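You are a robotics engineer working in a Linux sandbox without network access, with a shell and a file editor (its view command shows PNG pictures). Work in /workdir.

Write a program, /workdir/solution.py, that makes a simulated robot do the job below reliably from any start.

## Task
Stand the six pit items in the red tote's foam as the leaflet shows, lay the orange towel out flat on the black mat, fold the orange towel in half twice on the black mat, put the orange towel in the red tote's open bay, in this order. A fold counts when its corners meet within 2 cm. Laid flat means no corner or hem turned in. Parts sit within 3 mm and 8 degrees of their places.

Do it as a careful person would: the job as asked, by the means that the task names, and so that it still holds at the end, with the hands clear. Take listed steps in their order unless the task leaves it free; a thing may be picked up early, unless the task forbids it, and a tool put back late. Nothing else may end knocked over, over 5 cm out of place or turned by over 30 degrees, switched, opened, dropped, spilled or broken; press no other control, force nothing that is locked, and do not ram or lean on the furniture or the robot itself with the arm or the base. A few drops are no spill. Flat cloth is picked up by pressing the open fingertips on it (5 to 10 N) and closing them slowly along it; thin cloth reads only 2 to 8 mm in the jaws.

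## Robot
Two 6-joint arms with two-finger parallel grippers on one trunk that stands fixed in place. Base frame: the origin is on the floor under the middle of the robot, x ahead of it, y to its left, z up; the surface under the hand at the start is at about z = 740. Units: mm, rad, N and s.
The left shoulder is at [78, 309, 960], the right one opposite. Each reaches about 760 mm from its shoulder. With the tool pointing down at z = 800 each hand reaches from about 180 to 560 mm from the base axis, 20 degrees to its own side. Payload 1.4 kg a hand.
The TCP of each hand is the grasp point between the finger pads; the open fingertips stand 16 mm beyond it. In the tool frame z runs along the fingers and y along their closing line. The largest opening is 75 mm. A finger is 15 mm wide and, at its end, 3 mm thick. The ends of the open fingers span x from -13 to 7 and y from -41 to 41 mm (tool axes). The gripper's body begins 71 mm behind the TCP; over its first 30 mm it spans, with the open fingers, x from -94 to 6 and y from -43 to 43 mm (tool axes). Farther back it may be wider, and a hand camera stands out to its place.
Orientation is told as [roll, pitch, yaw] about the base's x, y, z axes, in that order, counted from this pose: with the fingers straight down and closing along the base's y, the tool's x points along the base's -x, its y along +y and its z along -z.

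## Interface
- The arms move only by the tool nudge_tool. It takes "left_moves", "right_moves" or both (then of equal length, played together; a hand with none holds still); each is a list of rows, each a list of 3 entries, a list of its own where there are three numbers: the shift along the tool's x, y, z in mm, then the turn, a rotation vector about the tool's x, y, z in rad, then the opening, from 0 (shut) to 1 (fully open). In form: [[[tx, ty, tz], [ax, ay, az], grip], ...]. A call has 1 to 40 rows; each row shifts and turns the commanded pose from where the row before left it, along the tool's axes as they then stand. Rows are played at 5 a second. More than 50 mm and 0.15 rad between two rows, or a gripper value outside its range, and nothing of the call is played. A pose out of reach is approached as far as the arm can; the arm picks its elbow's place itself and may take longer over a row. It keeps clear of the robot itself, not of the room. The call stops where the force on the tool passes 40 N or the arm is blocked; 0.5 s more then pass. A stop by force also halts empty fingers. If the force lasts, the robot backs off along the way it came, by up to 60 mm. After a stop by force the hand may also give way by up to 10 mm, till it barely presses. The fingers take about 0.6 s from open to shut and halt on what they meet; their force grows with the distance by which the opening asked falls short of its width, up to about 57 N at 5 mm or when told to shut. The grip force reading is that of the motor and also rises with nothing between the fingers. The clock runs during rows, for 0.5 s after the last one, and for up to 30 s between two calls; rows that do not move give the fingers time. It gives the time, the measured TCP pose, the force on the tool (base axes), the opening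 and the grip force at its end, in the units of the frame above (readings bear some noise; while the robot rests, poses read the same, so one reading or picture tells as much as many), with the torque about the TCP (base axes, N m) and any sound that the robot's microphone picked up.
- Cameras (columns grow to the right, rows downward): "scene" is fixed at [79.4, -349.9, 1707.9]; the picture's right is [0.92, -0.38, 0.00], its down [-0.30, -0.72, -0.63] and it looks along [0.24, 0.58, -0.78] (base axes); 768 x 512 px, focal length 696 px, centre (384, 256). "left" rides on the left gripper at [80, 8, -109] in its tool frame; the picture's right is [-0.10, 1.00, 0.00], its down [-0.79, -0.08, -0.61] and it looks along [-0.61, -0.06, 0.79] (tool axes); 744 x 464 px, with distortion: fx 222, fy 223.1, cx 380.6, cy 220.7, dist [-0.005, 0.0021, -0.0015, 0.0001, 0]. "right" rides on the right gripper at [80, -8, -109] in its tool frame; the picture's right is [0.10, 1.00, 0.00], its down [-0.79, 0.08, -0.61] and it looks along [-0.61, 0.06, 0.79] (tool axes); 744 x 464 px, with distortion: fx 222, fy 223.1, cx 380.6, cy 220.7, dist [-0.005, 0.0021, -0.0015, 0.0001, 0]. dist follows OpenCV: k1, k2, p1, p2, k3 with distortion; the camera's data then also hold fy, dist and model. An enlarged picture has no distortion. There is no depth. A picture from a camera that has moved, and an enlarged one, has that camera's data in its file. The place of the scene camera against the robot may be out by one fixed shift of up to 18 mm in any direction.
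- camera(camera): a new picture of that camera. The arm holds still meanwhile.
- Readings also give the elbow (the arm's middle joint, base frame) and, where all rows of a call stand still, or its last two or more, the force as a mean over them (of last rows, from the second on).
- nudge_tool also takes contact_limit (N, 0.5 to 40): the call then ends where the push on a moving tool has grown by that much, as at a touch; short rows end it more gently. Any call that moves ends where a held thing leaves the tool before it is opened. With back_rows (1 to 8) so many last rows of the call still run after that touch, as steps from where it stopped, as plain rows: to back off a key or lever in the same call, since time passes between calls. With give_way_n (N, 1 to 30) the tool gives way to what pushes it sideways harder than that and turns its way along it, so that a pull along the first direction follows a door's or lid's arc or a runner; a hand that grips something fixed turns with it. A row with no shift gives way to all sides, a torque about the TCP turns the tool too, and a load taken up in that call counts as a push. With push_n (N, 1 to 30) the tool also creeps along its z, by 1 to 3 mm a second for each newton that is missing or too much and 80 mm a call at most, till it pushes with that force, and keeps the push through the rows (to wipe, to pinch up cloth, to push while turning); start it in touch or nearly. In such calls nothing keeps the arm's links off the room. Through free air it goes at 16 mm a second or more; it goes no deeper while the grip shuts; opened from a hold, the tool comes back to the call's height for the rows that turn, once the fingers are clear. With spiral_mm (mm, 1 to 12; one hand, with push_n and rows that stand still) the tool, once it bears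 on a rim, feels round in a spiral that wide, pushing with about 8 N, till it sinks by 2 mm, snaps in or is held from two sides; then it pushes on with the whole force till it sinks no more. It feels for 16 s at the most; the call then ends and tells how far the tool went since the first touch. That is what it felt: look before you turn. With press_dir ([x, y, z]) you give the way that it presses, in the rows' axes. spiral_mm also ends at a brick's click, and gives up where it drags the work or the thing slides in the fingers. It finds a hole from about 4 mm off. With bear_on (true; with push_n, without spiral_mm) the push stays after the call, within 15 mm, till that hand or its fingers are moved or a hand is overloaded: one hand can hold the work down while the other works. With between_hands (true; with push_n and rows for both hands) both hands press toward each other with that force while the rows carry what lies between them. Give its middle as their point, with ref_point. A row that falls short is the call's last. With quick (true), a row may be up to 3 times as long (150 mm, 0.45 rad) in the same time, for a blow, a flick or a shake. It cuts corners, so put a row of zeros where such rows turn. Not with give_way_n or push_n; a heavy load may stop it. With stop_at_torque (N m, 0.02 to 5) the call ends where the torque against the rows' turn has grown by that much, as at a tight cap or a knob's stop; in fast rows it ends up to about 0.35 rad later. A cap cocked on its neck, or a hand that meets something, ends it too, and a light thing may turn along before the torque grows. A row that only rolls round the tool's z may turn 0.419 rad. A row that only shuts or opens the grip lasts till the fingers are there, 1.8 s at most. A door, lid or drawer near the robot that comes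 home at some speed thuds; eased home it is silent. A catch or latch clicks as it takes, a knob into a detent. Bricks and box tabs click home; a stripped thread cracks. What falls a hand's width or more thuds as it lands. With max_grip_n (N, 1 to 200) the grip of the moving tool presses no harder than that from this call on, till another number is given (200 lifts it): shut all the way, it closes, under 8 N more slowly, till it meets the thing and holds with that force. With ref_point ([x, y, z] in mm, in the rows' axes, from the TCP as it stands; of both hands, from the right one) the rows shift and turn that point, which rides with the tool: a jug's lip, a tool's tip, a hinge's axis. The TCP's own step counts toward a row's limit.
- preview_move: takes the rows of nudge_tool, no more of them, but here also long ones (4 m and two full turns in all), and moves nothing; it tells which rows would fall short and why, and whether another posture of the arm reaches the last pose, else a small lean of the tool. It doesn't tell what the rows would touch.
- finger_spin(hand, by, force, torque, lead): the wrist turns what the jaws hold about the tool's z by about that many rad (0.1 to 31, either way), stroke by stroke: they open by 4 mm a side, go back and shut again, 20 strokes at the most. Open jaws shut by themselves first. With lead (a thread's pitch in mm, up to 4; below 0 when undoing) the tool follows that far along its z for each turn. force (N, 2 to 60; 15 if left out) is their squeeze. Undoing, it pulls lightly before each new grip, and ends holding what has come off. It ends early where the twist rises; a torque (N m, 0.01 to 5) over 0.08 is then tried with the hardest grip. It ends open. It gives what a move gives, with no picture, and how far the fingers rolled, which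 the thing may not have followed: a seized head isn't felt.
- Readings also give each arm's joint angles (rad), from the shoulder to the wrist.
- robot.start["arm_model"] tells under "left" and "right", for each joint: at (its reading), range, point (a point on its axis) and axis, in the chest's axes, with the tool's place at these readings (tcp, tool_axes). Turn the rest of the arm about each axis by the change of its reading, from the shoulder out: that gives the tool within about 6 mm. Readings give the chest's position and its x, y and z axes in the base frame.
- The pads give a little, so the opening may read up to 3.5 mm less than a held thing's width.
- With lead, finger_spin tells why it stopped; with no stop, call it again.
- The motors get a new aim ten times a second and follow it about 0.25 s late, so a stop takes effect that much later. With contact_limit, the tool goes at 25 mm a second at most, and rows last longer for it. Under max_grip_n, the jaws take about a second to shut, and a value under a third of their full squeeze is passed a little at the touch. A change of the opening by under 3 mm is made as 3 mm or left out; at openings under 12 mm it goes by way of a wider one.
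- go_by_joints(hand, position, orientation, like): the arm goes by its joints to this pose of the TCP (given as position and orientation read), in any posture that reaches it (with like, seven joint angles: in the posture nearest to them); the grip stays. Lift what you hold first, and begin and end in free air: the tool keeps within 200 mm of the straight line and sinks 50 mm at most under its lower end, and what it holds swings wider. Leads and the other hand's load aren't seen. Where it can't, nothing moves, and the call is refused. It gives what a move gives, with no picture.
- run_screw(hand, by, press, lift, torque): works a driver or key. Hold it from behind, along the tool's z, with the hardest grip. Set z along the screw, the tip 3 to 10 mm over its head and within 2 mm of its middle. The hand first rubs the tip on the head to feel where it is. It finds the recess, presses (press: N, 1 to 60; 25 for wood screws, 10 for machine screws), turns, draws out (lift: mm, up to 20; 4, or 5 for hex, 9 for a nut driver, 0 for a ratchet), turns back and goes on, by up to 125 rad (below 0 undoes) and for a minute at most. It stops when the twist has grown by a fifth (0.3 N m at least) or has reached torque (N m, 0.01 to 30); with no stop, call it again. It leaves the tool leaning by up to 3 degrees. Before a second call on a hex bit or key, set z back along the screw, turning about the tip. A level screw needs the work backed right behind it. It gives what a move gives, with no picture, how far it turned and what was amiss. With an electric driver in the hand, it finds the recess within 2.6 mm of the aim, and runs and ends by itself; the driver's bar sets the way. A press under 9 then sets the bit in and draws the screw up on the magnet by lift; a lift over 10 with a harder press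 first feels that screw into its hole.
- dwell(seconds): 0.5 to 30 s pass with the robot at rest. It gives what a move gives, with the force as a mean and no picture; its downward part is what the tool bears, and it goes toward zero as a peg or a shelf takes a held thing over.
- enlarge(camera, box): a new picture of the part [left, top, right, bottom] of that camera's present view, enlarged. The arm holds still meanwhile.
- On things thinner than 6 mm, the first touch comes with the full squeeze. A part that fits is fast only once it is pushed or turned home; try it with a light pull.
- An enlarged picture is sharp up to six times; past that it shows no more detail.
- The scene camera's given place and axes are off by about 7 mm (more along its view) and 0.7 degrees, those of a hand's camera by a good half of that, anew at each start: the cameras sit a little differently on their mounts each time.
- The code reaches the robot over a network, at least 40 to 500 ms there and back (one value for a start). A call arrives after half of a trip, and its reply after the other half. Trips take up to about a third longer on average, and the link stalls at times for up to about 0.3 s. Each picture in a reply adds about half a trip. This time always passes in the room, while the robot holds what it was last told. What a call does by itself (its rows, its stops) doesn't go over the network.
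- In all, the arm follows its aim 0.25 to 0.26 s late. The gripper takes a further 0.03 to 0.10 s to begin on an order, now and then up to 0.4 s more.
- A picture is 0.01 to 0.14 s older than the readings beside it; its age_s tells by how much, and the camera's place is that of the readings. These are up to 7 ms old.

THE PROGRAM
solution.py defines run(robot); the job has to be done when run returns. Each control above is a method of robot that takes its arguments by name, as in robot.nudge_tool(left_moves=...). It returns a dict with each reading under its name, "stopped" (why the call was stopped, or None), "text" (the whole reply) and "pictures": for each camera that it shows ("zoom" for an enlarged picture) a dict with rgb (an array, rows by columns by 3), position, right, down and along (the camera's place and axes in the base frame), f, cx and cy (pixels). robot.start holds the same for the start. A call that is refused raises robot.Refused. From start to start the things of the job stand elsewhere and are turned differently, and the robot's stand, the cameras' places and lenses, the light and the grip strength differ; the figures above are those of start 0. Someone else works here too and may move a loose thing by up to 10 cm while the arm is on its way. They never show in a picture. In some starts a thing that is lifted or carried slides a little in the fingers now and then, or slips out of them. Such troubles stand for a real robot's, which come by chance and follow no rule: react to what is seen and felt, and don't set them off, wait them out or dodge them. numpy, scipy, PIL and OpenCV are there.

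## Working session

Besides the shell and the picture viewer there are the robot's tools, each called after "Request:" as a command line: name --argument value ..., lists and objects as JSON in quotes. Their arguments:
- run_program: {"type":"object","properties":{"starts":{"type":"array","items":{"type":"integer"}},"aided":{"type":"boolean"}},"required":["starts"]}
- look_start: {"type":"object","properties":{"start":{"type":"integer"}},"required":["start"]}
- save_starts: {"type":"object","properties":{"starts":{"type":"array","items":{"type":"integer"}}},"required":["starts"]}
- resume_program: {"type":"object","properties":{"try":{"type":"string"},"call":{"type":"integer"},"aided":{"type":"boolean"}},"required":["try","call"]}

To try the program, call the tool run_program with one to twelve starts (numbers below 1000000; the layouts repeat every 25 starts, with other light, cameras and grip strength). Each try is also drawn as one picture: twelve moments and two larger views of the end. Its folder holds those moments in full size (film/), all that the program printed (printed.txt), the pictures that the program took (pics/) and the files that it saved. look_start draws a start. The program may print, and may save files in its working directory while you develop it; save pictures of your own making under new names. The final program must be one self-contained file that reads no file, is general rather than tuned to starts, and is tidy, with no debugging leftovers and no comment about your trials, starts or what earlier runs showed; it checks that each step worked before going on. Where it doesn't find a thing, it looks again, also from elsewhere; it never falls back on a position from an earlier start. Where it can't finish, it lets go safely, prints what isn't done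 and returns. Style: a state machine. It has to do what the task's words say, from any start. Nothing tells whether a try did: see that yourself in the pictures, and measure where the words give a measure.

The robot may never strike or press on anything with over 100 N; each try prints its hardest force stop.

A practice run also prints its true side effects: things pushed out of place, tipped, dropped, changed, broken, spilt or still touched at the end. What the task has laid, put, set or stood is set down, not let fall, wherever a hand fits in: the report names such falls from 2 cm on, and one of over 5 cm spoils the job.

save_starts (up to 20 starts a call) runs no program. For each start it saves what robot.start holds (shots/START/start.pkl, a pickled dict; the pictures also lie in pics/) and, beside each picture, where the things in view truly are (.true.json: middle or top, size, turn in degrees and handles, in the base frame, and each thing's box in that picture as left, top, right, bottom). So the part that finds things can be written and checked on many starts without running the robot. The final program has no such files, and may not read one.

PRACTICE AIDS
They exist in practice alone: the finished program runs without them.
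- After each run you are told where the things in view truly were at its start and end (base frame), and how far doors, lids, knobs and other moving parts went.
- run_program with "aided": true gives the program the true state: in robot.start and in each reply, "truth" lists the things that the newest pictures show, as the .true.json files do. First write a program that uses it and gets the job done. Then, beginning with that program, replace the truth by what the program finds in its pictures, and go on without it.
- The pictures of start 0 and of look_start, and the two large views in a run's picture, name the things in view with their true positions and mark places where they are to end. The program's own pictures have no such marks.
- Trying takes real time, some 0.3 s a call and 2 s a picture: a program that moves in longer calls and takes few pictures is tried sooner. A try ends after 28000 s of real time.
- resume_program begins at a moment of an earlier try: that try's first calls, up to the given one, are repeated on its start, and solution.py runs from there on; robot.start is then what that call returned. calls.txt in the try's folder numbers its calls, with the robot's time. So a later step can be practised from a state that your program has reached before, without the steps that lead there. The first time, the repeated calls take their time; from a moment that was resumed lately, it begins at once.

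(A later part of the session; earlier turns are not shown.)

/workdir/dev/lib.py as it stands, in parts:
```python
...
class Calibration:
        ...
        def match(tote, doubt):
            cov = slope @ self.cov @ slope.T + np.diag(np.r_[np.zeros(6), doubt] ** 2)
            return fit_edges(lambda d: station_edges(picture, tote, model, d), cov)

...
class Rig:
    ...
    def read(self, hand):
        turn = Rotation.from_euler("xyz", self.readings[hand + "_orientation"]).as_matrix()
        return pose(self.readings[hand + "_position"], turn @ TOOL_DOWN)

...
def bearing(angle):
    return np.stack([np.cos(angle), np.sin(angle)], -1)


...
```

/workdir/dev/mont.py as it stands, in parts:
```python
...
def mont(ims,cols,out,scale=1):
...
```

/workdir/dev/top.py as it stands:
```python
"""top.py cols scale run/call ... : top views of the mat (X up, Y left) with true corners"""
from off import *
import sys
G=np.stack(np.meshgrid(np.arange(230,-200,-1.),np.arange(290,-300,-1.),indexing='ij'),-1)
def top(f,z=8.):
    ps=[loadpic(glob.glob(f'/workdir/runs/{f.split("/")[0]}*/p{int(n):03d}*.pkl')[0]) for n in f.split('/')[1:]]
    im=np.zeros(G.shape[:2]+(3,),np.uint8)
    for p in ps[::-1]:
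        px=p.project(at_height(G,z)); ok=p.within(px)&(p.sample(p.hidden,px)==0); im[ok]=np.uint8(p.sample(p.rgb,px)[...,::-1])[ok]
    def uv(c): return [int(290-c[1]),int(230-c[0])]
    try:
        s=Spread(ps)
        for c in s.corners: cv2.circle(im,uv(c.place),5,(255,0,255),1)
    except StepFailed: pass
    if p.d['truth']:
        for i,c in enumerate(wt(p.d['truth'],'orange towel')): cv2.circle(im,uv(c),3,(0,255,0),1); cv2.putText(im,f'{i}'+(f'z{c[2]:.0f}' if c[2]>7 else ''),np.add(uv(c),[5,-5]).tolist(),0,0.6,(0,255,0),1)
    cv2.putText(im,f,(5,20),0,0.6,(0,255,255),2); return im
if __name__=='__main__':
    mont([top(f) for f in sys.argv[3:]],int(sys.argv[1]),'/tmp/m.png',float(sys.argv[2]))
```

View /tmp/m.png

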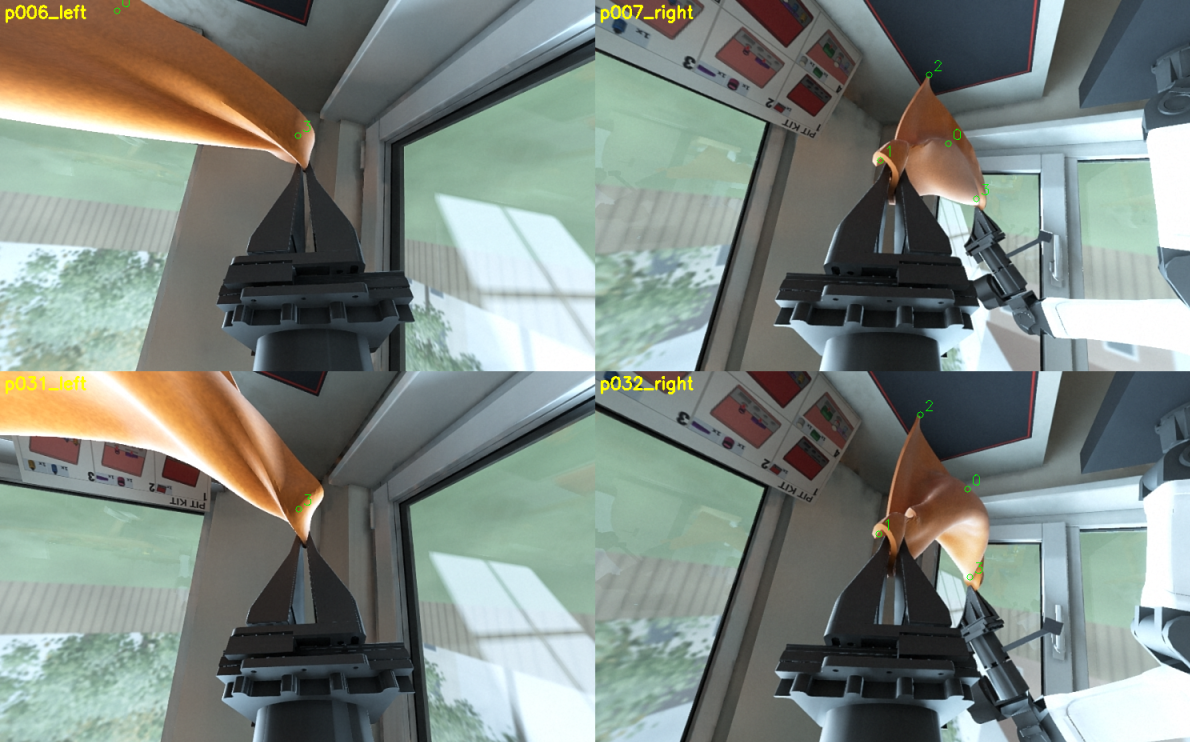

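```bash
cd /workdir/dev; cat > seq.py <<'EOF'
"""seq.py cols scale run... : top view at every survey, with the pinches that followed"""
from top import *
import re
ims=[]
for run in sys.argv[3:]:
    run,_,sl=run.partition(':'); L=open(glob.glob(f'/workdir/runs/{run}/log.txt')[0]).read().split('\n'); cams=[]; mine=[]; on=False; y=0
    for l in L:
        if l.startswith(('STATE inspect','STATE check_')): cams=[]; on=True
        m=re.match(r'\s*\[(\d+)\] camera camera=(left|right)',l)
        if m and on: cams.append(m[1])
        if l.startswith('  BOX') and cams: mine.append(top('/'.join([run]+cams))); on=False; y=45; cv2.putText(mine[-1],l.split()[1],(5,y),0,0.8,(255,255,255),2)
        m=re.match(r'\s*PINCH (\w+) \[\s*(\S+)\s+(\S+)\s*\] closing (\S+)',l)
        if m and mine:
            c=np.array([float(m[2]),float(m[3])]); d=26*bearing(np.radians(float(m[4])))
            cv2.line(mine[-1],*[[int(290-p[1]),int(230-p[0])] for p in (c-d,c+d)],(255,255,0) if m[1]=='left' else (0,0,255),3)
        if mine and not on and l.startswith(('STATE','  SPAN','Setb')): y+=24; cv2.putText(mine[-1],l.split()[1] if l[:4]!='Setb' else l[9:50],(5,y),0,0.7,(255,255,255),2)
    ims+=eval(f'mine[{sl.replace("-",":") or ":"}]')
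mont(ims,int(sys.argv[1]),'/tmp/m.png',float(sys.argv[2]))
EOF
sed -i "s|{f.split(\"/\")\[0\]}\*/p|{f.split(\"/\")[0]}{\"\" if \"_\" in f else \"*\"}/p|" top.py; python3 build.py; python3 seq.py 6 0.55 065_start9:0-9 065_start10:0-9 065_start15:0-6
```

```text
(no output)
```

View /tmp/m.png

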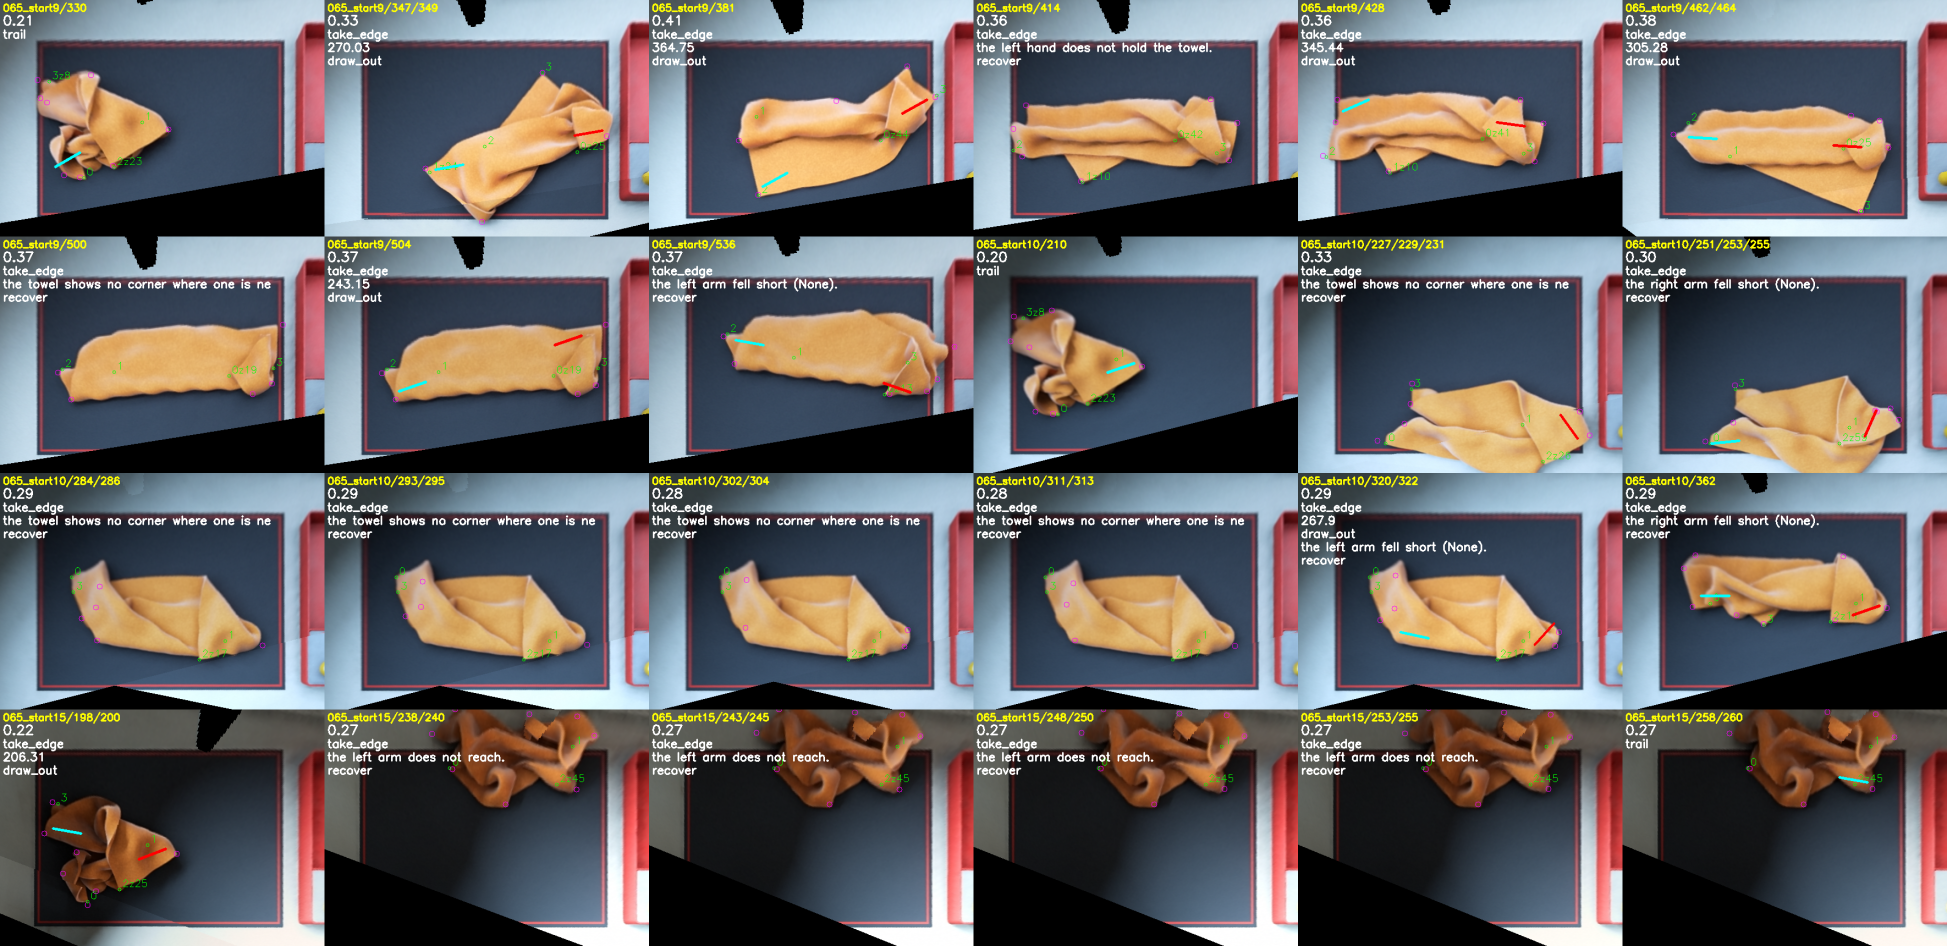

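```bash
cd /workdir/dev && ./L 070 230 | grep -E "\[(17|18|49|50|20[5-9]|21[01])\]"; ./T 065_start3 150 | grep -n "Setback" | head -12; ./T 065_start18 150 | grep -n "Setback" | head
```

```text
  [17]  lx2 p[471.7, 164.8, 777.2] F[1.1, -0.3, 0.7] w51.7 g0.7  t=473.5 real=2.9  
  [18]  lx24 p[474.8, 163.1, 759.2] F[1.5, -0.5, 0.1] w18.9 g0.0  t=477.8 real=7.5 stopped in row 14 (left hand): the held thing left the tool
  [49]  rx2 p[343.5, 102.4, 782.6] F[-1.5, -1.0, -0.1] w52.4 g0.1  t=549.8 real=1.7  
  [50]  rx24 p[338.7, 102.1, 785.6] F[0.6, 1.1, -1.9] w5.9 g36.2  t=560.4 real=18.8  
  [205]  lx4 p[561.3, 348.6, 798.4] F[-5.2, -1.0, 0.0] w4.0 g52.0 rx4 p[553.2, -31.8, 974.6] F[-5.2, -2.0, -2.9] w5.1 g31.9 quick=False t=882.6 real=3.3  
  [207]  lx6 p[569.0, 363.9, 820.8] F[-9.2, -2.0, -0.1] w48.0 g0.0  t=885.8 real=3.9  
  [208]  lx4 p[567.5, 363.7, 884.3] F[-3.6, -1.4, -1.6] w48.0 g0.1 quick=False t=887.6 real=2.6  
  [209]  lx8 p[444.5, 122.2, 899.9] F[-2.2, 1.0, 0.3] w0.0 g39.8 quick=False t=890.6 real=3.9  ['left hand out of reach, approached as far as the arm can: row 7 (row 7: the arm would meet the other arm; short by 38.0 mm and 0.035 
  [210]  lx2 p[444.7, 123.5, 900.6] F[4.0, -1.6, 0.1] w16.1 g0.1  t=892.5 real=2.4  
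  [211]  rx8 p[553.3, -32.6, 974.5] F[-2.6, -1.8, -0.9] w5.1 g32.2 quick=False t=893.8 real=1.7  ['right hand out of reach, approached as far as the arm can: row 1 (row 1: the arm would meet the other arm; short by 32.0 mm and 0.0
152:Setback: the clear wheel tube does not go into its pocket.
159:Setback: the left arm fell short (None).
214:Setback: the yellow oil bottle is not where it was seen.
229:Setback: the yellow oil bottle is not where it was seen.
244:Setback: the yellow oil bottle is not where it was seen.
259:Setback: the yellow oil bottle is not where it was seen.
274:Setback: the yellow oil bottle is not where it was seen.
289:Setback: the yellow oil bottle is not where it was seen.
306:Setback: the yellow oil bottle is nowhere to be seen.
356:Setback: the blue cleaner bottle sits badly in the fingers.
12:Setback: the pink grease pot is not where it was seen.
108:Setback: the yellow oil bottle is not seated.
126:Setback: the yellow oil bottle is nowhere to be seen.
147:Setback: the yellow oil bottle is not where it was seen.
165:Setback: the yellow oil bottle is not where it was seen.
184:Setback: the yellow oil bottle is not where it was seen.
202:Setback: the yellow oil bottle is not where it was seen.
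221:Setback: the yellow oil bottle is not where it was seen.
232:Setback: the fingers met something on their way down to the green battery tin.
243:Setback: the fingers met something on their way down to the green battery tin.
```

```bash
cd /workdir && ls && ls dev 2>/dev/null | head -80 && wc -l src/*.py dev/src/*.py 2>/dev/null
```

```text
dev
old
pics
runs
shots
solution.py
src
start0
L
T
X
__pycache__
base.py
build.py
bundle0.py
crop.py
e1.py
e10.py
e11.py
e12.py
e13.py
e14.py
e15.py
e2.py
e3.py
e4.py
e5.py
e6.py
e7.py
e8.py
e9.py
e_.py
ed.py
errm.py
fing.py
full.py
fx.py
geo0.py
h_.py
harness.py
kin0.py
lib.py
mont.py
off.py
plot.py
room.py
seq.py
show.py
summ.py
t1.py
t_coarse.py
t_col.py
t_find.py
t_flip.py
t_heap.py
t_hull.py
t_item.py
t_or.py
t_plan.py
t_shape.py
t_shape2.py
t_sp.py
top.py
trk.pkl
trk0.py
trk2.pkl
ttrace.py
tw.py
    19 src/00_head.py
   181 src/10_arm.py
   178 src/20_picture.py
   290 src/25_station.py
   438 src/30_rig.py
   225 src/35_finding.py
   403 src/40_items.py
   336 src/45_cloth.py
   211 src/50_towel.py
   161 src/55_folding.py
    62 src/90_main.py
  2504 total
```

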